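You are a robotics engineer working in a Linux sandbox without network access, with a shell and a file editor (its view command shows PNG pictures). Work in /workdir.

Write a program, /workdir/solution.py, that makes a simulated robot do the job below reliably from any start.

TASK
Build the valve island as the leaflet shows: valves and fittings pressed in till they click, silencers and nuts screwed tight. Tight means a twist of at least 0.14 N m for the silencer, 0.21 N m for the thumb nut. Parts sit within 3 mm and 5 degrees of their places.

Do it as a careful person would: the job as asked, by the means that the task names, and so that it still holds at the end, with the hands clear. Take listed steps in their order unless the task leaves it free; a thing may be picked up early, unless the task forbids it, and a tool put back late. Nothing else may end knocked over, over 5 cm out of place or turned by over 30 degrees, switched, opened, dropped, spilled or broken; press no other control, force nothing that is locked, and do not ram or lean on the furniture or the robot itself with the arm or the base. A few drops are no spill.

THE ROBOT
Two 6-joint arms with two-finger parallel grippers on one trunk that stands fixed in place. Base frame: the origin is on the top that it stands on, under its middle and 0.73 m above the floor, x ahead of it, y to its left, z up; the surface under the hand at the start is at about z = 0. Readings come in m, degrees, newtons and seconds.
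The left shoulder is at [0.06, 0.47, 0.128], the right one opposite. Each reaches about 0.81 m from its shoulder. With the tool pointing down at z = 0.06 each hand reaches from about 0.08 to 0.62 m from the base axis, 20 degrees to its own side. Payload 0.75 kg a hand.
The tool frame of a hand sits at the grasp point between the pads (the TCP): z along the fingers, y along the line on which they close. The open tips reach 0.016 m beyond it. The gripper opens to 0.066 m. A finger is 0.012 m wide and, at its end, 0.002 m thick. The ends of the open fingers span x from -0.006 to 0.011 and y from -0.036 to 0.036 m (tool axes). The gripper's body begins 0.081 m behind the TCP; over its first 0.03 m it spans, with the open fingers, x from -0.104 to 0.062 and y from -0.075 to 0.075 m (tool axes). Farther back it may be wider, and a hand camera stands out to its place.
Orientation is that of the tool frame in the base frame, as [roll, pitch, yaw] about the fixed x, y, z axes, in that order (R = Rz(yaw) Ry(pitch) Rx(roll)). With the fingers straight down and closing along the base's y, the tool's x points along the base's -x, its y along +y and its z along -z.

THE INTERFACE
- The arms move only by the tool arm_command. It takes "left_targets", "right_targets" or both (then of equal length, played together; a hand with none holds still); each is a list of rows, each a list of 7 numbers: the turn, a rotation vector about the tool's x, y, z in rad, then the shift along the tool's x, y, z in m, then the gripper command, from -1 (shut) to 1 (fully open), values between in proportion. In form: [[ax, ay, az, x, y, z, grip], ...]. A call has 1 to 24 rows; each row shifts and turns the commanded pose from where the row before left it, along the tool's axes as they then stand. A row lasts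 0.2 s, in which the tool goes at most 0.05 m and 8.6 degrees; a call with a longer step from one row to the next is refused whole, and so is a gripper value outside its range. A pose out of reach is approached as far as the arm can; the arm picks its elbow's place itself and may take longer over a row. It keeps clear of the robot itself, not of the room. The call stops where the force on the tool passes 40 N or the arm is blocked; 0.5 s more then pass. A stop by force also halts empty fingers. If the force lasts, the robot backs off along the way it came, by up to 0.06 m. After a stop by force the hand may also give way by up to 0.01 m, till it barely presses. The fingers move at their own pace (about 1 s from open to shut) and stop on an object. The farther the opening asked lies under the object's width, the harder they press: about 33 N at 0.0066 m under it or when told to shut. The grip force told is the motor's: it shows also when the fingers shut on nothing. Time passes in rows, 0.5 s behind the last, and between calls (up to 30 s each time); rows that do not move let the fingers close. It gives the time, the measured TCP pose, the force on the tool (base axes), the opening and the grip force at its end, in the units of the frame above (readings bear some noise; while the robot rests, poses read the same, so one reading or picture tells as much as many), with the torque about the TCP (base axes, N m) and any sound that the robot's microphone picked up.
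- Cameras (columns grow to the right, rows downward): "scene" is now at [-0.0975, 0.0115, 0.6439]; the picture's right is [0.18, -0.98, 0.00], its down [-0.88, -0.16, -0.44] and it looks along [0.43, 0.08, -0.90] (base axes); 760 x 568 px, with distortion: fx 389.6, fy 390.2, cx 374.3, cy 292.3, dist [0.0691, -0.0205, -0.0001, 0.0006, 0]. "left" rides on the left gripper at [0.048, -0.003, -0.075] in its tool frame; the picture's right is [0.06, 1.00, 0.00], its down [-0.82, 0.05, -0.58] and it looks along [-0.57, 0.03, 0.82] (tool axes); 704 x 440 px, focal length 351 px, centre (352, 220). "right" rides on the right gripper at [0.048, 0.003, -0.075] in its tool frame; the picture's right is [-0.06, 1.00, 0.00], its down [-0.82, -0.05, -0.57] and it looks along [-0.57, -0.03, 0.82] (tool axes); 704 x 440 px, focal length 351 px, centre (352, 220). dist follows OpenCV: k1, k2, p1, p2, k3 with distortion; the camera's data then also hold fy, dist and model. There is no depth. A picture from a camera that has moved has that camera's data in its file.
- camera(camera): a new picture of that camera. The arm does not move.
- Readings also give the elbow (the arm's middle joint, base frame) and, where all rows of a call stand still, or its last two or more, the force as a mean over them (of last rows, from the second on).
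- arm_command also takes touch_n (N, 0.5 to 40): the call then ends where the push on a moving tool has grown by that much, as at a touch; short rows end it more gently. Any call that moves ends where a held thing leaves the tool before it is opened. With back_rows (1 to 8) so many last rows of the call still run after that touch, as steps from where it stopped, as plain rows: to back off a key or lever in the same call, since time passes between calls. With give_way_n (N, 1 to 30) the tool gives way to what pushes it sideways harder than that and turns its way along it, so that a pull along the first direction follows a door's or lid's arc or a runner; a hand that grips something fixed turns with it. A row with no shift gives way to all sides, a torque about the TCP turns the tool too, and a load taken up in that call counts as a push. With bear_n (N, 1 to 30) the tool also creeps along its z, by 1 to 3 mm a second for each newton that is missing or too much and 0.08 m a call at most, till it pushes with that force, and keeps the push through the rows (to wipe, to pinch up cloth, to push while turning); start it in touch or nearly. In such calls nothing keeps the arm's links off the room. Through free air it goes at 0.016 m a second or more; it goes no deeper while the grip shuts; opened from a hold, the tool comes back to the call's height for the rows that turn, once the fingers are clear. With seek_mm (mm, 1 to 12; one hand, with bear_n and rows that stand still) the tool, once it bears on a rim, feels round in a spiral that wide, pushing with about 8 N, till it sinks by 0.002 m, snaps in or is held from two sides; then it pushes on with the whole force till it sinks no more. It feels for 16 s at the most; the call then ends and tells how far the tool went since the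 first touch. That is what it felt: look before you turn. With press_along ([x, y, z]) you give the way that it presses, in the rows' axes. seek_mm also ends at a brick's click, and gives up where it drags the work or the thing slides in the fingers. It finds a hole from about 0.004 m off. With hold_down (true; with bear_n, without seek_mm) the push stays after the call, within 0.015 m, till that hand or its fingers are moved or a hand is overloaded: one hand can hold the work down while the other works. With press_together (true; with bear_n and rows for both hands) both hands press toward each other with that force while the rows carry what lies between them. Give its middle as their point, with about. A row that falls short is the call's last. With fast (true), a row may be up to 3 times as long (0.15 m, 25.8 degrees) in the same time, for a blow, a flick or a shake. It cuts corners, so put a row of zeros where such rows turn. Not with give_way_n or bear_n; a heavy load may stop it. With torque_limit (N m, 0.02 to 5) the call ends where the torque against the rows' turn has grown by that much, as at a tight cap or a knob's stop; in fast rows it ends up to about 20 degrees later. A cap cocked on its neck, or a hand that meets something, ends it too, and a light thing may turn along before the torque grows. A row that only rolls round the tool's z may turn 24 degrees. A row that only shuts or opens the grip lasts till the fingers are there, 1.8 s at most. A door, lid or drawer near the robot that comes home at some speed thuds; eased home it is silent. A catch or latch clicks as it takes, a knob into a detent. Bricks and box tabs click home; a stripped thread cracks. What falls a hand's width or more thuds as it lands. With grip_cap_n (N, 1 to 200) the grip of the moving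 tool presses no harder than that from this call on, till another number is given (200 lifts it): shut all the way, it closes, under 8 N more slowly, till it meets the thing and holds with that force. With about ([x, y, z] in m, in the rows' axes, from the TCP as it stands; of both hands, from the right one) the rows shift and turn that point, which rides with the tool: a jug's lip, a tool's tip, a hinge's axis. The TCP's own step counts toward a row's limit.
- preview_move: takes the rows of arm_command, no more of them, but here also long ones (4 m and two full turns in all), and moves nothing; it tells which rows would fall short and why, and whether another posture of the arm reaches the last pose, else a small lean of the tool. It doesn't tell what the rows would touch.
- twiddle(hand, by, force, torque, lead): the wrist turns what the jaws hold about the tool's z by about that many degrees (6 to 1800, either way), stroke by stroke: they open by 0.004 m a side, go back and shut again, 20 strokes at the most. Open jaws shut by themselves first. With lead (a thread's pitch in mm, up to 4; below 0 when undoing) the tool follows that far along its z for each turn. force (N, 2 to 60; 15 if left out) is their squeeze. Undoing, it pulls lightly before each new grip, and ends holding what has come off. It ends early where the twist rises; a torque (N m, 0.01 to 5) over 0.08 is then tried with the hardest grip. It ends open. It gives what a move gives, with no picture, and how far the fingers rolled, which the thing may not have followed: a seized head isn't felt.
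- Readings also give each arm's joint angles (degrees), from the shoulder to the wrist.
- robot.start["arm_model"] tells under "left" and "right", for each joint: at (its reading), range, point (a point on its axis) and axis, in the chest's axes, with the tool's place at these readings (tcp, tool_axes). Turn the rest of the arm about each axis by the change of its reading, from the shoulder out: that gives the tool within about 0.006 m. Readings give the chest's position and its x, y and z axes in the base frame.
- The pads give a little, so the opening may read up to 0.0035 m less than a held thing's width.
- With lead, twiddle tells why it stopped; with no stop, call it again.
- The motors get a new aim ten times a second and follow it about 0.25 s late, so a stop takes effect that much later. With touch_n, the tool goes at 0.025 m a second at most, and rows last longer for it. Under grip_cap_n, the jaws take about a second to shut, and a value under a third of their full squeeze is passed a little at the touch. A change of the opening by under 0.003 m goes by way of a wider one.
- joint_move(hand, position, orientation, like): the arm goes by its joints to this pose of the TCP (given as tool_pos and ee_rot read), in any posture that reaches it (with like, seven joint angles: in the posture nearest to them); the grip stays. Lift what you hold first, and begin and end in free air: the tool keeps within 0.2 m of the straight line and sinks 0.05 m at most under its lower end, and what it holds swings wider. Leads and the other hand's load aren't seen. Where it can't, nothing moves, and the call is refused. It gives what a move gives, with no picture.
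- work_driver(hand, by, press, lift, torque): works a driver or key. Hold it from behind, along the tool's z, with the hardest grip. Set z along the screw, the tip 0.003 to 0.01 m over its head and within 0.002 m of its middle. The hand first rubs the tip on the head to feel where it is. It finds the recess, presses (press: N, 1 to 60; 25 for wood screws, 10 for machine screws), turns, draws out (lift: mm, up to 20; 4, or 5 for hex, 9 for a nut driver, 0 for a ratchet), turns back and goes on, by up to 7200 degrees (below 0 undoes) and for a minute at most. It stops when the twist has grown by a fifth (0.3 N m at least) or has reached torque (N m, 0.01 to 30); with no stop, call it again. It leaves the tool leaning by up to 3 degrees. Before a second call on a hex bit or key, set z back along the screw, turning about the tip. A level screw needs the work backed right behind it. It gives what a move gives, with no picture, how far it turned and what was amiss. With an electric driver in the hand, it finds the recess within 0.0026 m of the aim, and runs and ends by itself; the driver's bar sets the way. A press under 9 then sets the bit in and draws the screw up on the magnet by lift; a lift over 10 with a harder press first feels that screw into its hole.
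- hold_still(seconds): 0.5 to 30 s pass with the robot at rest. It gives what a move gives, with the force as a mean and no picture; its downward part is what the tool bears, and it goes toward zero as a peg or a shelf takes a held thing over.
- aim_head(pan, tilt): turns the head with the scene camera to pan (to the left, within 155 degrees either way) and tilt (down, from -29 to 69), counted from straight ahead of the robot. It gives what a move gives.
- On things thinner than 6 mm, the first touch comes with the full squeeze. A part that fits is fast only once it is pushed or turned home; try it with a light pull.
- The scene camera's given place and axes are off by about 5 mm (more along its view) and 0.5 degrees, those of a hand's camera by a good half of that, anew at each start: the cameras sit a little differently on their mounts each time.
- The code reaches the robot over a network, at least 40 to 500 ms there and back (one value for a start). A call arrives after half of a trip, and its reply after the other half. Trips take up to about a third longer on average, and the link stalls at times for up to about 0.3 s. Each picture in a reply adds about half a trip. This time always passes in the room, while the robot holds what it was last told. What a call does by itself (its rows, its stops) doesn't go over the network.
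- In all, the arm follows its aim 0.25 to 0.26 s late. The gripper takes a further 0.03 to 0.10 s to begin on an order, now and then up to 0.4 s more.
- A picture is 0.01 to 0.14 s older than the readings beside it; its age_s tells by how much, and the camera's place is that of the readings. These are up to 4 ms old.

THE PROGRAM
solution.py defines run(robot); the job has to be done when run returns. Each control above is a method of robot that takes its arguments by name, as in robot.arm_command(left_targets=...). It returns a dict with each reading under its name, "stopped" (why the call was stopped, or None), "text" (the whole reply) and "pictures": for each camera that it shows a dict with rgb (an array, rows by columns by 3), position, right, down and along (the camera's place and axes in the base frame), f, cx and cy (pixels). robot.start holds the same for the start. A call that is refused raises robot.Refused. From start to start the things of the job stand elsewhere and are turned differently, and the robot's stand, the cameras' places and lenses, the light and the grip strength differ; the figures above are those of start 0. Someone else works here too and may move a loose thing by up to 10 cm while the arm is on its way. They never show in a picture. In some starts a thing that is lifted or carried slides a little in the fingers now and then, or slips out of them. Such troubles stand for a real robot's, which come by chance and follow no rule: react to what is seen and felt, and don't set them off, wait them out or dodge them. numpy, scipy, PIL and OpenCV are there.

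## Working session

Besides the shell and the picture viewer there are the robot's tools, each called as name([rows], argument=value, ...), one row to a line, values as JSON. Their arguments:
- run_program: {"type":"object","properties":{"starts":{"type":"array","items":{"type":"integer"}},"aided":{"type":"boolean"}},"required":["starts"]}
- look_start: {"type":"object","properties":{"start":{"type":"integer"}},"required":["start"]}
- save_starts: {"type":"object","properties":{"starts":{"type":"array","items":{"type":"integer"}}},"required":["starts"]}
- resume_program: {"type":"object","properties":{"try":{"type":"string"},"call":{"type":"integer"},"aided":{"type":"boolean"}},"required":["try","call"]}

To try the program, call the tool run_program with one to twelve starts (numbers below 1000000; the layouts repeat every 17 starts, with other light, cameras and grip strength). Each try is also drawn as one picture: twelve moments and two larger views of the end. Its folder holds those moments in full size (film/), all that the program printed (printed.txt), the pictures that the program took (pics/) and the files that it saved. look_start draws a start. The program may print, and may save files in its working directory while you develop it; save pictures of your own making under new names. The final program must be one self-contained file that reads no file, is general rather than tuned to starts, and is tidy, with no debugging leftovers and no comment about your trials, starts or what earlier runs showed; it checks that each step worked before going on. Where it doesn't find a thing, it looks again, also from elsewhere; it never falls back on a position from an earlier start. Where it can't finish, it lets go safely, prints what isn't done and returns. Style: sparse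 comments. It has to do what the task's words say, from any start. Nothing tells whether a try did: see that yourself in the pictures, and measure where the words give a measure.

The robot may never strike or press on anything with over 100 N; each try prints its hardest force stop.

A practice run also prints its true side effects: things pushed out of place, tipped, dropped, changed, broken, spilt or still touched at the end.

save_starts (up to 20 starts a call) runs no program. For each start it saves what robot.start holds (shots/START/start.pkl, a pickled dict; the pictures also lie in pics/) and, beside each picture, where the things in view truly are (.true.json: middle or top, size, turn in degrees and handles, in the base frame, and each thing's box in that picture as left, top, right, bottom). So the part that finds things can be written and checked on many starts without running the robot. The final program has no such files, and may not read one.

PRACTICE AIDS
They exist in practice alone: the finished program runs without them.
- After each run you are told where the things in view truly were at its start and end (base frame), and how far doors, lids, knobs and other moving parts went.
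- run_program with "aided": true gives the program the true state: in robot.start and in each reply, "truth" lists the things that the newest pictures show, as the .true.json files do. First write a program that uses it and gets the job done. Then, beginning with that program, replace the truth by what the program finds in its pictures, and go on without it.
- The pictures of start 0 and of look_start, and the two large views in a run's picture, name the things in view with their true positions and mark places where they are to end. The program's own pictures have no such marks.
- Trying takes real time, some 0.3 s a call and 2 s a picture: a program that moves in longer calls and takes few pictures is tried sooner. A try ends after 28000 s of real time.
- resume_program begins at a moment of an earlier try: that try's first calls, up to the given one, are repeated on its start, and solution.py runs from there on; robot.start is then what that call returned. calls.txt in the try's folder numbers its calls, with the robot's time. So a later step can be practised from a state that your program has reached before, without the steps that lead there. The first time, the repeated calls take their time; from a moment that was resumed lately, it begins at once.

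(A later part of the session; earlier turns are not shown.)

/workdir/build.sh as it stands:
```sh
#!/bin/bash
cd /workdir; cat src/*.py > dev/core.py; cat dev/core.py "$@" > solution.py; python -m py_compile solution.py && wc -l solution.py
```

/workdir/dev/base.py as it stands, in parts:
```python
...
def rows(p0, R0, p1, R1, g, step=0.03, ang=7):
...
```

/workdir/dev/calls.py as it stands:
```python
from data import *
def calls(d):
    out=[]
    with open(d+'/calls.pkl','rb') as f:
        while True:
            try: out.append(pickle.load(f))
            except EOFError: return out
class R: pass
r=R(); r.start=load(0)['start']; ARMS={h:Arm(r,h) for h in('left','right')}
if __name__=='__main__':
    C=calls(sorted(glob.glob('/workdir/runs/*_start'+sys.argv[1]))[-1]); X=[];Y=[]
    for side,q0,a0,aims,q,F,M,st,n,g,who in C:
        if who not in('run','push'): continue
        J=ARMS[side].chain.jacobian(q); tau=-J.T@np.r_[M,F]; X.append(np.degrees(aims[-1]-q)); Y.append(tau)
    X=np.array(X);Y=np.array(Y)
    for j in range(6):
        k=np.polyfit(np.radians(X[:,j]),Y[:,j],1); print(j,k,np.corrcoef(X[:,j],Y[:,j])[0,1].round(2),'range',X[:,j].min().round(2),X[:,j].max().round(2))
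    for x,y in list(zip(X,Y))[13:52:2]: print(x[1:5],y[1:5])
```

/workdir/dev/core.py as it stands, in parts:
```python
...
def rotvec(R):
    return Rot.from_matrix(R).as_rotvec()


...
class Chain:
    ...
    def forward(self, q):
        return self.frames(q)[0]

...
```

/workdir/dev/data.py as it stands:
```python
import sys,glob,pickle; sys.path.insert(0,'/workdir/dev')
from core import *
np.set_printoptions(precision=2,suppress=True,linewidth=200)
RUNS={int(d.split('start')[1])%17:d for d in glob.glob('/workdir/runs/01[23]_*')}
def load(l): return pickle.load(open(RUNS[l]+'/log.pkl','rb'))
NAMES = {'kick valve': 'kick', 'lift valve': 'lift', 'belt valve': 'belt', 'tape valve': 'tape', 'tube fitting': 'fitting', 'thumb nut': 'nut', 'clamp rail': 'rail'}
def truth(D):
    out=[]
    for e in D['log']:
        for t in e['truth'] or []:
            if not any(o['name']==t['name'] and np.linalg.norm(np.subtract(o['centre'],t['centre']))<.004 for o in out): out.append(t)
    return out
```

```bash
cd /workdir/dev && cat > c6.py <<'E'
from calls import *
C=calls(sorted(glob.glob('/workdir/runs/*_start'+sys.argv[1]))[-1]); rows=[]
for sd,q0,a0,aims,q,F,M,st,n,g,who in C:
    if who!='track' or g>-.99: continue
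    A=ARMS[sd]; T0,T=A.chain.forward(q0),A.chain.forward(q); r=np.degrees(rotvec(T[:3,:3]@T0[:3,:3].T))
    if r[2]<-3 and np.linalg.norm((T-T0)[:3,3])<.03 and T[2,3]<.1:
        M=np.array(M); h=np.cross(T[:3,1],[0,0,1])
        rows.append('%4.0f sl%2.0f tool%5.2f  z%5.2f h%5.2f y%5.2f F%s'%(r[2],np.degrees(np.arccos(-T[2,2])),-M@T[:3,2],M[2],M@h,M@T[:3,1],np.round(F).astype(int)))
print(*rows[int(sys.argv[2]):],sep='\n')
E
python c6.py 68 0; echo; python c6.py 52 -32
```

```text
 -91 sl29 tool 0.07  z 0.09 h-0.02 y 0.14 F[-2 -3  0]
 -28 sl30 tool-0.05  z 0.08 h-0.24 y-0.17 F[ 1 -4 -2]
 -92 sl32 tool 0.15  z 0.10 h 0.13 y-0.05 F[-3  4  3]
 -93 sl28 tool-0.08  z 0.05 h-0.28 y 0.13 F[ 3 -7  4]
 -91 sl28 tool 0.15  z 0.14 h 0.05 y-0.09 F[-3 -4  2]
 -24 sl29 tool-0.05  z 0.06 h-0.21 y-0.12 F[-3 -4  3]
 -92 sl30 tool-0.09  z 0.08 h-0.34 y 0.09 F[ 5 -8  1]
 -92 sl29 tool 0.02  z 0.11 h-0.16 y 0.13 F[  3 -10   1]
 -41 sl30 tool-0.08  z 0.05 h-0.25 y-0.08 F[  4 -10   0]
 -92 sl32 tool-0.02  z 0.11 h-0.22 y-0.05 F[-4  4  3]
 -92 sl28 tool-0.03  z 0.12 h-0.28 y-0.10 F[ 3 -7  1]
 -92 sl27 tool 0.08  z 0.11 h-0.04 y-0.05 F[-2 -6  2]
 -24 sl28 tool-0.10  z 0.01 h-0.23 y-0.13 F[-2 -5  2]
 -92 sl31 tool-0.06  z 0.14 h-0.34 y-0.17 F[-3  3  1]
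 -93 sl27 tool-0.00  z 0.08 h-0.15 y-0.10 F[  4 -12   2]
 -92 sl26 tool-0.09  z 0.06 h-0.33 y-0.03 F[-2 -8  1]
 -24 sl27 tool-0.04  z 0.08 h-0.25 y 0.07 F[-3 -5  2]
 -91 sl30 tool-0.02  z 0.16 h-0.32 y-0.12 F[ 0  0 -2]
 -92 sl25 tool 0.15  z 0.24 h-0.17 y 0.10 F[  5 -13   1]
 -91 sl24 tool 0.27  z 0.35 h-0.11 y-0.05 F[  5 -11   0]
 -25 sl26 tool 0.19  z 0.33 h-0.25 y-0.06 F[  3 -11   0]
 -14 sl 3 tool 0.45  z 0.45 h 0.03 y-0.06 F[ 0 -1  3]
  -5 sl 3 tool 0.41  z 0.41 h 0.08 y-0.02 F[ 0 -1  2]

 -74 sl26 tool 0.04  z 0.10 h 0.13 y-0.08 F[-4 -7  0]
 -92 sl27 tool 0.19  z 0.13 h-0.16 y-0.02 F[-2 -6 -1]
  -5 sl26 tool 0.05  z 0.12 h 0.15 y-0.14 F[-3 -8  0]
  -8 sl25 tool-0.10  z 0.10 h 0.46 y-0.07 F[ -8 -12   1]
 -92 sl27 tool 0.02  z 0.08 h 0.12 y 0.01 F[-3 -4  1]
 -13 sl25 tool-0.07  z 0.07 h 0.32 y-0.00 F[-5 -8  1]
 -90 sl27 tool 0.02  z 0.11 h 0.19 y-0.10 F[-3 -8  0]
 -90 sl27 tool 0.06  z 0.11 h 0.07 y 0.15 F[ -7 -10   2]
 -91 sl26 tool 0.19  z 0.22 h 0.05 y-0.29 F[-3 -4 -1]
  -4 sl26 tool 0.29  z 0.23 h-0.17 y-0.12 F[ 0 -4  0]
  -5 sl25 tool 0.34  z 0.25 h-0.26 y-0.09 F[-2 -3  0]
  -3 sl25 tool 0.14  z 0.20 h 0.10 y 0.03 F[-4 -8  0]
 -57 sl29 tool-0.00  z 0.10 h 0.19 y-0.01 F[-3 -4 -1]
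 -15 sl27 tool 0.07  z 0.16 h 0.19 y-0.18 F[-3 -4  0]
 -14 sl26 tool 0.04  z 0.17 h 0.28 y-0.13 F[-4 -7  0]
 -14 sl25 tool 0.12  z 0.23 h 0.23 y-0.13 F[-3 -7  0]
  -3 sl25 tool-0.01  z 0.18 h 0.41 y-0.03 F[-5 -7  0]
 -15 sl35 tool-0.04  z 0.14 h 0.27 y 0.03 F[13 11  0]
 -15 sl33 tool 0.06  z 0.17 h 0.17 y-0.08 F[11 11  0]
 -15 sl32 tool 0.11  z 0.23 h 0.18 y-0.00 F[11 11  1]
 -15 sl30 tool 0.11  z 0.23 h 0.21 y-0.16 F[-2 -4  1]
 -15 sl28 tool 0.13  z 0.26 h 0.20 y 0.04 F[-2 -7  0]
  -5 sl28 tool 0.18  z 0.29 h 0.16 y 0.00 F[-2 -8  0]
  -5 sl28 tool 0.25  z 0.33 h 0.10 y-0.12 F[-2 -6 -1]
  -5 sl27 tool 0.22  z 0.31 h 0.12 y 0.11 F[-4 -8  0]
  -5 sl26 tool 0.16  z 0.32 h 0.29 y 0.01 F[ -5 -11  -1]
  -5 sl26 tool 0.20  z 0.35 h 0.27 y 0.00 F[ -6 -13   0]
  -5 sl26 tool 0.22  z 0.35 h 0.23 y 0.07 F[ -6 -14   1]
 -15 sl34 tool 0.16  z 0.25 h 0.08 y 0.07 F[8 7 1]
  -5 sl34 tool 0.26  z 0.36 h 0.06 y 0.06 F[8 6 2]
  -5 sl33 tool 0.27  z 0.41 h 0.14 y 0.06 F[8 7 1]
  -5 sl33 tool 0.36  z 0.46 h 0.04 y 0.07 F[8 5 2]
```

```bash
cd /workdir && ./build.sh && wc -l src/*.py solution.py && cat src/35_arm.py
```

```text
1764 solution.py
   267 src/10_vision.py
    11 src/15_dbg.py
    51 src/20_parts.py
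    62 src/30_chain.py
   272 src/35_arm.py
   118 src/40_world.py
   152 src/45_survey.py
    54 src/50_room.py
   215 src/55_plan.py
   169 src/60_watch.py
   393 src/70_job.py
  1764 solution.py
  3528 total


class Setback(Exception):
    """A step didn't work out: look again and plan anew."""


def about(pivot, R):
    return rigid(R, pivot - R @ pivot)


def pointing(p, yaw=0.0, pitch=0.0):
    """Tool pose with the fingers down; a positive pitch lowers the camera's side."""
    return rigid(turn('z', yaw) @ turn('y', 180 - pitch), p)


def moved(T, d):
    return rigid(T[:3, :3], T[:3, 3] + d)


def raised(T, dz):
    return moved(T, [0, 0, dz])


def between(A, B, s):
    spin = rotvec(A[:3, :3].T @ B[:3, :3])
    return rigid(A[:3, :3] @ Rot.from_rotvec(spin * s).as_matrix(), A[:3, 3] + (B - A)[:3, 3] * s)


def eased(n):
    s = np.arange(1, n + 1) / n
    return (s + s * s * (3 - 2 * s)) / 2


class Arm:
    """Works in true poses: what the motors read, corrected by a learnt offset and sag of each joint."""
    STICK = np.radians([0.27, 0.55, 0.5, 0.13, 0.15, 0.22])
    STIFF = np.array([109, 255, 215, 49, 68, 50])
    DOUBT = np.radians([2] * 6 + [1.5, 2, 3])
    LOW, HIGH = np.array([-125, -95, 40, -150, 22, -165]), np.array([125, 67, 149, 150, 120, 165])

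    def __init__(self, robot, side):
        self.robot, self.side = robot, side
        self.chain = Chain(robot.start['arm_model'][side], np.array(robot.start['chest position']))
        self.error = np.zeros(9)
        self.grip = 1.0
        self.heard = ''
        self.note(robot.start)
        self.aim, self.looked = self.q.copy(), self.q
        self.load = self.G = self.taken = self.grasp = None
        self.drag = [0.07]
        self.mount = inv(self.chain.forward(self.q)) @ View(robot.start['pictures'][side]).read
        self.lens = self.mount

    def note(self, reply):
        self.reply = reply
        R = Rot.from_euler('xyz', reply[self.side + '_ee_rot'], degrees=True).as_matrix()
        self.q = self.chain.refine(rigid(R, reply[self.side + '_tool_pos']), self.chain.angles(reply[self.side + '_joint angles']))
        self.gap = reply[self.side + '_finger_gap']
        self.force = np.array(reply[self.side + '_wrist_force'])  # dbg
        self.heard += reply['text'].lower()
        return reply

    def slack(self, q, error=None):
        e = self.error if error is None else error
        T, points, axes = self.chain.frames(q)
        lever = T[:3, 3] - points
        load = lever[:, 0] * axes[:, 1] - lever[:, 1] * axes[:, 0]
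        return e[:6] + load * np.array([0, e[6], e[7], e[8], e[8], 0])

    def pose(self, error=None):
        return self.chain.forward(self.q + self.slack(self.q, error))

    def eye(self, error=None):
        return self.pose(error) @ self.lens

    def actual(self):
        """The grasp as it now is; G is the held part's pose in the tool's frame."""
        return Grasp(self.load.kind, inv(self.G), self.grasp.point, self.grasp.width)

    def bulk(self, T):
        tips = np.vstack(fingers(self.gap))
        return apply(T, np.vstack([tips, apply(self.G, self.load.shape.p[::15])]) if self.load else tips)

    def lowest(self, T):
        return self.bulk(T)[:, 2].min()

    def solve(self, T):
        q = self.chain.inverse(T)
        return None if q is None else q - self.slack(q - self.error[:6])

    def margin(self, T):
        """How many degrees the joints have to spare at this pose."""
        q = self.solve(T)
        return -99 if q is None else min((np.degrees(q) - self.LOW).min(), (self.HIGH - np.degrees(q)).min())

    def leaned(self, T, pivot):
        """The pose, leant about the pivot as far as it takes to reach it."""
        out = T[:3, 3] - self.chain.base
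        axis = unit(np.cross(out, [0, 0, 1])) * np.sign(np.hypot(*out[:2]) - 0.35)
        for angle in np.radians(np.arange(0, 50, 1.5)):
            leant = about(pivot, Rot.from_rotvec(axis * angle).as_matrix()) @ T
            q = self.solve(leant)
            if q is not None and self.LOW[2] - 2 < np.degrees(q[2]) < self.HIGH[2] + 1:
                return leant
        raise Setback('a pose is out of reach')

    def play(self, aims, **options):
        rows, last = [], self.aim
        q0 = self.q.copy()  # dbg
        for q in aims:
            step = untwist(inv(self.chain.forward(last)) @ self.chain.forward(q))
            most = 0.41 if np.array_equal(q[:5], last[:5]) else 0.14
            n = int(max(np.linalg.norm(step[:3]) / most, np.linalg.norm(step[3:]) / 0.047)) + 1
            poses = [self.chain.forward(p) for p in np.linspace(last, q, n + 1)]
            rows += [[*untwist(inv(a) @ b), self.grip] for a, b in zip(poses, poses[1:])]
            last = q
        for part in np.array_split(rows, (len(rows) + 23) // 24):
            try:
                self.note(self.robot.arm_command(**{self.side + '_targets': part.tolist()}, **options))
            except self.robot.Refused as why:
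                raise Setback(f'a move was refused: {why}')
            with open('calls.pkl', 'ab') as f: pickle.dump((self.side, q0, self.aim.copy(), np.array(aims), self.q.copy(), self.force, self.reply[self.side + '_torque'], self.reply['stopped'], len(rows), self.grip, traceback.extract_stack()[-2].name), f)  # dbg
            if self.reply['stopped']:
                log('STOP', self.reply['stopped'])  # dbg
                self.aim = self.q.copy()
                return False
        self.aim = np.array(last)
        return True

    def track(self, path, **options):
        """Follows joint angles, each aim led by the joint's friction."""
        lead, last, aims = self.aim - self.q, self.q, []
        driven = np.zeros(6, bool)
        for q in path:
            going = np.abs(q - last) > 3e-4
            lead = np.where(going, np.sign(q - last) * self.STICK, lead)
            last = np.where(going, q, last)
            driven |= going
            aims.append(last + lead)
        done = self.play(aims, **options)
        if done:
            self.aim = self.q + np.where(driven, lead, np.clip(self.aim - self.q, -self.STICK, self.STICK))
        return done

    def nudge(self, T, gain=0.7):
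        miss = self.joints([T])[0] - self.q
        going = np.abs(miss) > np.radians([0.035, 0.06, 0.06, 0.07, 0.07, 0.15])
        lead = np.where(going, np.sign(miss) * self.STICK, self.aim - self.q)
        start = self.q + np.where(going, 0.6 * lead + 0.4 * (self.aim - self.q), lead)
        end = self.q + lead + gain * miss * going
        if self.play([start + s * (end - start) for s in np.linspace(0, 1, 5)]):
            self.aim = self.q + np.clip(self.aim - self.q, -1.1 * self.STICK, 1.1 * self.STICK)

    def settle(self, T, within=0.5 * MM, tries=6):
        for _ in range(tries):
            now = self.pose()
            miss, spin = T[:3, 3] - now[:3, 3], np.linalg.norm(rotvec(now[:3, :3].T @ T[:3, :3]))
            if np.linalg.norm(miss[:2]) < within and abs(miss[2]) < 3 * within and spin < 16 * within:
                return True
            self.nudge(T)
        return False

    def follow(self, path, step=0.028, **options):
        path = np.vstack([self.q, path])
        poses = [self.chain.forward(q) for q in path]
        moves = np.array([untwist(inv(a) @ b) for a, b in zip(poses, poses[1:])])
        rows = np.r_[0, np.cumsum(np.maximum(np.linalg.norm(moves[:, :3], axis=1) / 0.1, np.linalg.norm(moves[:, 3:], axis=1) / step) + 1e-9)]
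        at = eased(int(rows[-1]) + 3) * rows[-1]
        return self.track(np.array([np.interp(at, rows, joint) for joint in path.T]).T, **options)

    def joints(self, poses):
        path = [self.solve(T) for T in poses]
        if any(q is None for q in path):
            raise Setback('a pose is out of reach')
        path = np.unwrap(np.vstack([self.q, path]), axis=0)[1:]
        if (np.abs(path) > np.radians(174.5)).any():
            raise Setback('the wrist is at its stop')
        return path

    def through(self, poses, step=0.02):
        if not self.follow(self.joints(poses), step):
            raise Setback('the arm was stopped: ' + self.reply['stopped'])

    def line(self, T, step=0.02):
        self.through([between(self.pose(), T, s) for s in np.linspace(0.2, 1, 5)], step)

    def relax(self):
        self.play([self.aim + s * (self.q - self.aim) for s in (0.4, 0.8, 1)])

    def touch_down(self, most):
        """Sinks till the tool stays behind its aim."""
        self.line(raised(self.pose(), -4 * MM), 0.002)
        T, lead = self.pose(), self.aim - self.joints([self.pose()])[0]
        for depth in np.arange(2 * MM, most, 2 * MM):
            if not self.play([self.joints([raised(T, -depth)])[0] + lead] * 2) or self.pose()[2, 3] - T[2, 3] + depth > 3.5 * MM:
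                break
            log('  sink %.1f %.1f' % (depth / MM, (self.pose()[2, 3] - T[2, 3] + depth) / MM), self.force)  # dbg

    def wind(self, pivot, degrees, lead=0.0):
        """Turns the hand clockwise about the upright through the pivot, sinking by the lead in each turn."""
        T = self.pose()
        if T[2, 2] < -0.999 and np.linalg.norm((pivot - T[:3, 3])[:2]) < 3 * MM:
            steps = np.linspace(0, np.radians(degrees), int(abs(degrees) / 23) + 2)[1:]
            done = self.track([self.q + [0, 0, 0, 0, 0, a] for a in steps])
        else:
            steps = np.linspace(0, degrees, int(abs(degrees) / 7) + 2)[1:]
            done = self.track(self.joints([raised(about(pivot, turn('z', -a)) @ T, -lead * a / 360) for a in steps]))
        if not done:
            raise Setback('the arm was stopped: ' + self.reply['stopped'])

    def twist(self):
        """The torque against turning clockwise, the wrist's friction included."""
        return -np.array(self.reply[self.side + '_torque']) @ self.chain.forward(self.q)[:3, 2]

    def push(self, force, goal=None, sway=0.0):
        """Bears down with this force, in line with the goal, and may feel round in a spiral meanwhile."""
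        q = self.q if goal is None else self.joints([raised(goal, (self.pose() - goal)[2, 3])])[0]
        J = self.chain.jacobian(q)
        torque = -force * J[5]
        end = q + torque / self.STIFF + self.STICK * np.tanh(torque / 0.3)
        aims = list(self.aim + eased(6)[:, None] * (end - self.aim))
        if sway:
            s = np.linspace(0, 1, 22)[:, None]
            ring = sway * np.sin(np.pi * s) * np.hstack([np.cos(13 * s), np.sin(13 * s)]) @ np.linalg.pinv(J)[:, 3:5].T
            aims += [*(q + ring + torque / self.STIFF + self.STICK * np.tanh(np.gradient(ring, axis=0) / 3e-4)), end, end]
        return self.play(aims)

    def jaws(self, gap, **options):
        self.grip = np.clip(gap / 0.033 - 1, -1, 1)
        self.play([self.aim], **options)

    def look(self):
        reply = self.robot.camera(camera=self.side)
        self.heard += reply['text'].lower()
        view = View(reply['pictures'][self.side])
        self.q = self.chain.refine(view.read @ inv(self.mount), self.q)
        return view

    def shade(self, view):
        g = self.gap / 2 / MM
        knuckles = [block(-24, 15, s * (g + 7), s * (g + 75), -55, -25) for s in (-1, 1)]
        blades = [np.vstack([f, 1.6 * f[4:] - 0.6 * f[[1, 2, 0, 3]]]) for f in fingers(self.gap)]
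        return cv2.dilate(masked(view, self.lens, knuckles + blades), np.ones((7, 7)))

    def find_fingers(self, view):
        """The fingertips in the picture tell where the camera sits on the hand."""
        shape = Shape([('black', f) for f in fingers(self.gap)])
        shape.weight *= (shape.p[:, 2] > -18 * MM) * np.where(shape.p[:, 2] > 15.9 * MM, 4, 1)
        shape.crease[:] = False
        T0 = inv(self.mount)
        prior = T0, np.diag([1 / 0.004 ** 2] * 3 + [1 / 0.004 ** 2] * 3)
        starts = search(view, shape, T0, 50, scales=(0.93, 0.965, 1, 1.035, 1.07), keep=5)
        T, score, _ = max((fit(view, shape, T, prior) for T in starts), key=lambda found: found[1])
        if score > 0.5:
            self.lens = inv(T)
        return score


class Head:
    DOUBT = np.array([0.01] * 3 + [0.005, 0.005, 0.008])

    def __init__(self, robot):
        self.robot, self.error = robot, np.zeros(6)
        robot.aim_head(pan=0, tilt=62)

    def look(self):
        view = View(self.robot.camera(camera='scene')['pictures']['scene'])
        self.read = view.read
        return view

    def eye(self, error=None):
        return self.read @ twist(self.error if error is None else error)
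```

```bash
cd /workdir && cat src/70_job.py
```

```text
class Job(Watch):
    SAFE = 0.095

    def __init__(self, robot):
        super().__init__(robot)
        self.calibrated = []
        for arm in self.arms:
            arm.find_fingers(View(robot.start['pictures'][arm.side]))

    def rise(self, arm, height):
        T = arm.pose()
        if height > 0.004:
            arm.through([above(arm, T, h, False) for h in np.linspace(0, height, 6)[1:]], 0.014)

    def travel(self, arm, T):
        """Up, across by the joints on a way that is clear, and down."""
        self.rise(arm, self.SAFE - arm.lowest(arm.pose()))
        over = above(arm, T, max(self.SAFE - arm.lowest(T), 0))
        if arm.margin(over) < -8:
            raise Setback('a pose is out of reach')
        room = Room(self.fixed) if self.island is None else self.planner().room()
        s = np.linspace(0, 1, 15)[1:, None]
        ways = []
        for back, fold in ((0, 0), (8, 0), (16, 5), (28, 15), (40, 30), (10, -15)):
            path = arm.q + s * (arm.solve(over) - arm.q) + np.sin(np.pi * s) * np.radians([0, -back, fold, 0, back - fold, 0])
            path[:-1] = np.clip(path[:-1], np.radians(arm.LOW - 8), np.radians(arm.HIGH + 1))
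            poses = [arm.chain.forward(q + arm.slack(q)) for q in path[:-1]]
            ways.append((min(min(room.clearance(P, arm.gap), room.distances(arm.bulk(P)).min(), 0.012) for P in poses), path))
        clear, path = max(ways, key=lambda w: w[0])
        if clear < 0.012: log('  way %.1f' % (clear / MM))  # dbg
        if not arm.follow(path):
            raise Setback('the arm was stopped: ' + arm.reply['stopped'])
        if np.abs(over - T).max() > MM:
            arm.line(T)

    def park(self):
        for arm, side in zip(self.arms, (1, -1)):
            if not arm.load and np.linalg.norm(arm.pose()[:3, 3] - [0.22, 0.6 * side, 0.22]) > 0.05:
                self.travel(arm, pointing([0.22, 0.6 * side, 0.22], 40 * side))

    def calibrate(self, arm):
        """Views of the manifold from different sides tell how the joints are off."""
        if arm in self.calibrated:
            return
        side, target, room = np.sign(arm.chain.base[1]), self.island.T[:3, 3], self.planner().room()
        views = 0
        for yaw, pitch, height in ((-45, 20, 0.19), (-110, 10, 0.16), (0, -20, 0.16), (-70, -15, 0.2), (-150, 0, 0.17), (-20, 0, 0.17)):
            T = arm.leaned(pointing(target + [-0.02, 0.05 * side, height], yaw * side, pitch), target)
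            if views < 3 and arm.margin(T) > -2 and room.clearance(T, arm.gap) > 0.02:
                self.travel(arm, T)
                view, blocked = self.look(arm)
                if arm.lens is arm.mount:
                    arm.find_fingers(view)
                views += self.see(arm, self.island, view, blocked) is not None
                log('  cal', np.degrees(arm.error))  # dbg
        if views < 2:
            raise Setback('the manifold is not where it was')
        self.calibrated.append(arm)

    def descend(self, arm, goal, height, step, slanting=True):
        """Sideways first, then down to this height over the goal."""
        if np.linalg.norm((above(arm, goal, height, slanting) - arm.pose())[:3, 3]) > 0.004:
            arm.through([above(arm, goal, h, slanting) for h in np.linspace((arm.pose() - goal)[2, 3], height, 6)], step)

    def close_in(self, arm, part, T, find):
        """Brings the open jaws round a part; find reads their goal from a new picture."""
        over = max(apply(part.T, part.shape.points)[:, 2].max() + 0.007 - arm.lowest(T), 0.025)
        self.travel(arm, above(arm, T, over + 0.035))
        goal = find()
        for height, within in ((over, 3 * MM), (0, 2 * MM)):
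            for _ in range(2):
                self.descend(arm, goal, height, 0.012 if height else 0.007)
                arm.settle(above(arm, goal, height), 0.4 * within, 3)
                goal = find()
                miss = np.linalg.norm((above(arm, goal, height) - arm.pose())[:3, 3])
                log('  miss', fmt(inv(arm.pose()) @ above(arm, goal, height)))  # dbg
                if miss < within:
                    break
        if miss > 5 * MM:
            raise Setback(f'the fingers do not get round the {part.kind}')
        return goal

    def pick(self, arm, part, grasp, T):
        def find():
            goal = self.see_part(arm, part) @ held
            if self.planner().room(part).clearance(goal, grasp.wide) < -2 * MM:
                raise Setback(f'there is no room for the fingers beside the {part.kind}')
            return goal

        held = inv(part.T) @ T
        self.calibrate(arm)
        self.tracker.add(part, [0.005, 0.005, 0.02 if part.kind in ROUND and part.T[2, 2] > 0.9 else 0.06])
        arm.jaws(grasp.wide)
        goal = self.close_in(arm, part, T, find)
        self.grip(arm, part, grasp, inv(arm.pose()) @ goal @ inv(held))
        self.things.remove(part)
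        arm.line(raised(arm.pose(), 0.03), 0.008)
        self.look(arm)

    def grip(self, arm, part, grasp, G):
        arm.jaws(0)
        if not -4.5 * MM < arm.gap - grasp.width < 2.5 * MM:
            gap = arm.gap
            arm.jaws(grasp.loose)
            raise Setback(f'the fingers shut to {gap / MM:.0f} mm on the {part.kind}')
        y = G[:3, :3] @ grasp.T[:3, 1]
        if part.kind not in ROUND:
            G = about(np.zeros(3), Rot.from_rotvec(np.cross(y, [0, np.sign(y[1]), 0])).as_matrix()) @ G
        G = moved(G, [0, -apply(G, grasp.point)[1], 0])
        arm.load, arm.G, arm.taken, arm.grasp = part, G, G, grasp

    def release(self, arm, gap):
        part, arm.load = arm.load, None
        part.T = arm.pose() @ arm.G
        if part not in self.things:
            self.things.append(part)
        arm.relax()
        arm.jaws(gap)

    def set_down(self, arm, seats):
        part = arm.load
        for grasp in (arm.actual(), arm.grasp):
            T = self.planner().set_down(arm, grasp, part, seats)[1]
            if T is not None:
                break
        else:
            raise Setback(f'there is no place for the {part.kind}')
        W = T @ inv(grasp.T)
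        log('  set down', fmt(W))  # dbg
        self.travel(arm, above(arm, T, 0.04))
        try:
            self.look(arm)
        except Setback:
            pass
        T = W @ inv(arm.G)
        if strain(arm, T, 0.0, self.planner().room(), 0) == np.inf:
            T = W @ grasp.T
            T = raised(T, -apply(T @ arm.G, part.shape.points)[:, 2].min())
        self.descend(arm, T, 0.012, 0.008)
        arm.settle(raised(T, 0.012), 1.2 * MM, 3)
        arm.touch_down(0.024)
        log('  table', fmt(inv(W) @ arm.pose() @ arm.G), arm.force)  # dbg
        self.release(arm, arm.grasp.wide)
        part.T, part.trust = W, 0
        self.rise(arm, 0.03)

    def line_up(self, arm, S):
        """Brings the held part just over the mouth of its seat S; gives the tool's pose at the seat."""
        part = arm.load
        feet = part.shape.points[part.shape.points[:, 2] < 0.1 * MM]
        for k, height in enumerate((0.02,) + (0.005,) * 5):
            M = self.see_island(arm)
            goal = M @ S @ inv(arm.G)
            off = apply(inv(M @ S) @ arm.pose() @ arm.G, feet) - feet
            log('  rel', fmt(inv(M @ S) @ arm.pose() @ arm.G))  # dbg
            if strain(arm, goal, arm.gap, self.planner().room(), 0, 3 * MM) == np.inf:
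                return None
            if k > 1 and np.linalg.norm(off[:, :2], axis=1).max() < (0.5 + 0.2 * k) * MM:
                break
            self.descend(arm, goal, ENTRY[part.kind] + height, 0.008, False)
            arm.settle(raised(goal, ENTRY[part.kind] + height), (0.9 if k == 0 else 0.4) * MM, 4)
        return goal

    def enter(self, arm, goal, S):
        """Feels the part into the mouth; gives the tool's pose at the seat if it went in."""
        entry = ENTRY[arm.load.kind]
        arm.line(raised(goal, entry - (5 if arm.load.kind in ('rail', 'nut') else 3.5) * MM), 0.002)
        log('  down', fmt(inv(goal @ arm.G) @ arm.pose() @ arm.G), arm.force)  # dbg
        for force, sway in ((2, 0), (3, 1.5 * MM), (3, 3 * MM), (4, 4 * MM)):
            if (arm.pose() - goal)[2, 3] < entry - 3 * MM:
                break
            arm.push(force, goal, sway)
            log('  feel', fmt(inv(goal @ arm.G) @ arm.pose() @ arm.G), arm.force)  # dbg
        seat = self.see_island(arm) @ S
        off = inv(seat) @ arm.pose() @ arm.G
        log('  in', fmt(off))  # dbg
        return seat @ inv(arm.G) if off[2, 3] < entry - 2 * MM and np.hypot(*off[:2, 3]) < 3 * MM and off[2, 2] > 0.99 else None

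    def deliver(self, arm, seats):
        """Puts the held part into one of the seats; gives the tool's pose there, or None if this grip won't do."""
        part = arm.load
        for attempt in range(4):
            grasp = arm.actual()
            cost, T, _, seat = min(((*self.planner().give(arm, grasp, part, seat), seat) for seat in seats), key=lambda g: g[0])
            log('  give %.1f' % cost, seat, 'slant %.0f' % grasp.slant)  # dbg
            if cost == np.inf:
                return None
            S = inv(self.island.T) @ T @ arm.G
            hover = above(arm, T, ENTRY[part.kind] + 0.045)
            if np.abs(hover - arm.pose())[:3, :3].max() < 0.3 and np.linalg.norm((hover - arm.pose())[:2, 3]) < 0.025:
                arm.line(hover)
            else:
                self.travel(arm, hover)
            arm.heard = ''
            goal = self.line_up(arm, S)
            if goal is not None:
                goal = self.enter(arm, goal, S)
            if goal is not None:
                part.seat = seat
                return goal
            self.rise(arm, 0.02)
            self.jolted()
        self.failures.append((arm.side, T))
        return None

    def press(self, arm, goal):
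        for force, sway in ((6, 0), (10, MM), (14, 0), (18, 0), (18, 1.5 * MM), (23, 0), (28, 0)):
            off = (arm.pose() - goal)[:3, 3]
            if 'snap' in arm.heard or off[2] < -4 * MM or np.hypot(*off[:2]) > 4 * MM:
                break
            arm.push(force, goal, sway)
            log('  press', force, fmt(inv(goal @ arm.G) @ arm.pose() @ arm.G), arm.force, 'snap' in arm.heard)  # dbg
        return 'snap' in arm.heard

    def lower(self, arm, goal, end):
        """Lets the part down over the studs or into the hole till it rests."""
        for _ in range(5):
            height = (arm.pose() - goal)[2, 3]
            if height < end + 2 * MM:
                break
            arm.line(raised(goal, max(height - 0.008, end + 0.5 * MM)), 0.003)
            if (arm.pose() - goal)[2, 3] > height - 2 * MM:
                arm.push(3, goal, 2 * MM)
            log('  lower', fmt(inv(goal @ arm.G) @ arm.pose() @ arm.G), arm.force)  # dbg
        arm.push(2.5, goal)
        log('  rests', fmt(inv(goal @ arm.G) @ arm.pose() @ arm.G), arm.force)  # dbg
        return (arm.pose() - goal)[2, 3] < end + 3 * MM

    def stroke(self, arm, part, degrees):
        """Turns the screw on by so much at most; tells whether it is tight."""
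        length, needed = THREADS[part.kind]
        full, slanted = 360 * length / PITCH, arm.grasp.slant > 5
        twists, tight = [], False
        while degrees > 1 and not tight:
            if slanted:
                step = min(degrees, 92 if part.turned < full else 30)
            else:
                step = min(degrees, 92, max(full - 250 - part.turned, 15 if sum(twists[-1:]) < 0.1 else 5))
            arm.wind(apply(arm.pose() @ arm.G, np.zeros(3)), step, PITCH * MM)
            degrees -= step
            part.turned += step
            twists.append(arm.twist() - np.mean(arm.drag))
            if part.turned < full - 250:
                part.running.append(twists[-1])
            tight = not slanted and part.turned > full - 150 and (sum(twists[-3:]) / 3 > needed + 0.06 or sum(twists[-10:]) / 10 > needed + 0.01)
        log('  stroke', round(part.turned), *np.round(np.array(twists) * 100).astype(int), 'gap %.1f' % (arm.gap / MM), 'drag %.2f' % np.mean(arm.drag))  # dbg
        if 'crack' in arm.heard:
            raise Setback('a thread cracked')
        # A slanted hand feels the twist poorly, so it turns on till the pads surely slip, which takes more than is asked.
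        return tight or slanted and part.turned > 1.15 * full and len(twists) > 1 and np.mean(twists) - np.median(part.running) > 0.6 * needed

    def screw(self, arm, part, goal):
        grasp = arm.grasp
        length = THREADS[part.kind][0]
        if not part.turned:
            self.lower(arm, goal, length * MM)
        limit = part.turned + 360 * length / PITCH + 900
        while not self.stroke(arm, part, self.planner().sweep(arm, part, 1)):
            self.release(arm, grasp.loose)
            back = self.planner().sweep(arm, part, -1)
            if part.turned > limit or back < 30:
                return False
            arm.wind(part.T[:3, 3], -back)
            if grasp.slant < 5:
                arm.drag.append(-arm.twist())
            self.jolted()
            W = raised(self.see_island(arm) @ rigid(None, np.array(part.seat) * MM), max(length - part.turned * PITCH / 360, 0) * MM)
            side = W[:3, :3].T @ arm.pose()[:3, 1]
            goal = W @ rigid(turn('z', np.degrees(np.arctan2(-side[0], side[1])))) @ grasp.T
            # The jaws centre the screw by themselves; each correction would drag the manifold a little.
            off = inv(arm.pose()) @ goal
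            log('  off', back, fmt(off))  # dbg
            if (np.abs(off[:3, 3]) > [3.5 * MM, 2.5 * MM, 2 * MM]).any() or off[2, 2] < np.cos(0.03):
                arm.settle(goal, 0.7 * MM, 4)
            self.grip(arm, part, grasp, inv(grasp.T))
            if part.turned < 500:
                arm.push(2)
        return True

    def regrip(self, part):
        """Takes hold again of a part that sits in its seat but isn't home."""
        def find():
            height = self.height_in_seat(arm, part)
            if height is None:
                self.things.remove(part)
                raise Setback(f'the {part.kind} is not in its seat')
            part.T = raised(self.seat(part.seat), height)
            return raised(self.island.T @ held, height)

        ways = self.planner().gives(part, part.seat)[:3]
        if not ways:
            raise Setback(f'the {part.kind} is out of reach in its seat')
        _, arm, grasp = ways[part.tries // 2 % len(ways)]
        self.calibrate(arm)
        held = inv(self.island.T) @ self.planner().give(arm, grasp, part, part.seat)[1]
        arm.jaws(grasp.loose)
        part.T = raised(self.seat(part.seat), 0.008)
        self.close_in(arm, part, raised(self.island.T @ held, 0.008), find)
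        arm.heard = ''
        self.grip(arm, part, grasp, inv(grasp.T))
        return arm, self.island.T @ held

    def fasten(self, arm, goal):
        part = arm.load
        part.tries += 1
        fast = self.screw(arm, part, goal) if part.kind in THREADS else self.lower(arm, goal, 0) if part.kind == 'rail' else self.press(arm, goal)
        if arm.load:
            self.release(arm, arm.grasp.loose)
        self.rise(arm, 0.045)
        self.jolted()
        if not fast or part.kind in (*THREADS, 'rail'):
            height = self.height_in_seat(arm, part)
            if part.kind in THREADS:
                fast = fast and (height or 0) < 2.5 * MM
            else:
                fast = height is not None and height < (2.5 if part.kind == 'rail' else 0.8) * MM and (fast or part.tries > 2)
        if not fast:
            raise Setback(f'the {part.kind} is not home')
        self.things.remove(part)
        self.todo.remove((part.kind, part.seat))
        self.built.append((part.shape, rigid(None, np.array(part.seat) * MM)))
        self.island.shape = joined(self.built)
        log('DONE', part.kind, part.seat, 'real %.0f' % (time.time() - STARTED), 'sim', arm.reply['time'])  # dbg

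    def look_around(self):
        """Searches the table with the hands' cameras."""
        self.phantoms = []
        for arm, side in zip(self.arms, (1, -1)):
            arm.jaws(0.066)
            for x, y, yaw in ((0.36, 0.36, -60), (0.34, 0.1, -100), (0.2, 0.14, -20)):
                self.travel(arm, pointing([x, y * side, 0.2], yaw * side, -10))
                view, blocked = self.look(arm)
                self.notice([t for t in self.scan(view, arm.eye(), blocked) if t.kind == self.todo[0][0] or t.kind in STATIONS])
            self.park()

    def advance(self):
        kind = self.todo[0][0]
        steps = [step for step in self.todo if step[0] == kind or step[0] in STATIONS]
        arm = next((arm for arm in self.arms if arm.load), None)
        if arm:
            self.set_down(arm, [seat for k, seat in steps if k == arm.load.kind])
        self.park()
        self.survey()
        part = next((t for t in self.things if t.seat), None)
        if part:
            return self.fasten(*self.regrip(part))
        move = self.planner().next_move(steps)
        if move is None:
            self.look_around()
            raise Setback(f'no {kind} can be taken')
        part, arm, grasp, T, seat = move
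        seats = [s for k, s in steps if k == part.kind]
        try:
            self.pick(arm, part, grasp, T)
        except Setback:
            self.failures.append((arm.side, T))
            raise
        goal = self.deliver(arm, seats) if seat else None
        if goal is None:
            return self.set_down(arm, seats)
        return self.fasten(arm, goal)

    def recover(self):
        """Notes what the hands have lost, and lets go of what sits in a seat."""
        for arm in self.arms:
            if arm.load:
                arm.play([arm.aim] * 4)
                if arm.load.seat:
                    self.release(arm, arm.grasp.loose)
                elif arm.gap < 3.5 * MM:
                    arm.load = None
                    arm.jaws(0.03)

    def work(self):
        setbacks = 0
        for _ in range(70):
            if not self.todo or setbacks > 25:
                break
            try:
                self.advance()
            except Setback as why:
                log('SETBACK', why)  # dbg
                setbacks += 1
                self.recover()


def run(robot):
    job = Job(robot)
    job.work()
    job.park()
    print("Not done:", ", ".join(kind for kind, _ in job.todo)) if job.todo else print('The valve island is built.')
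```

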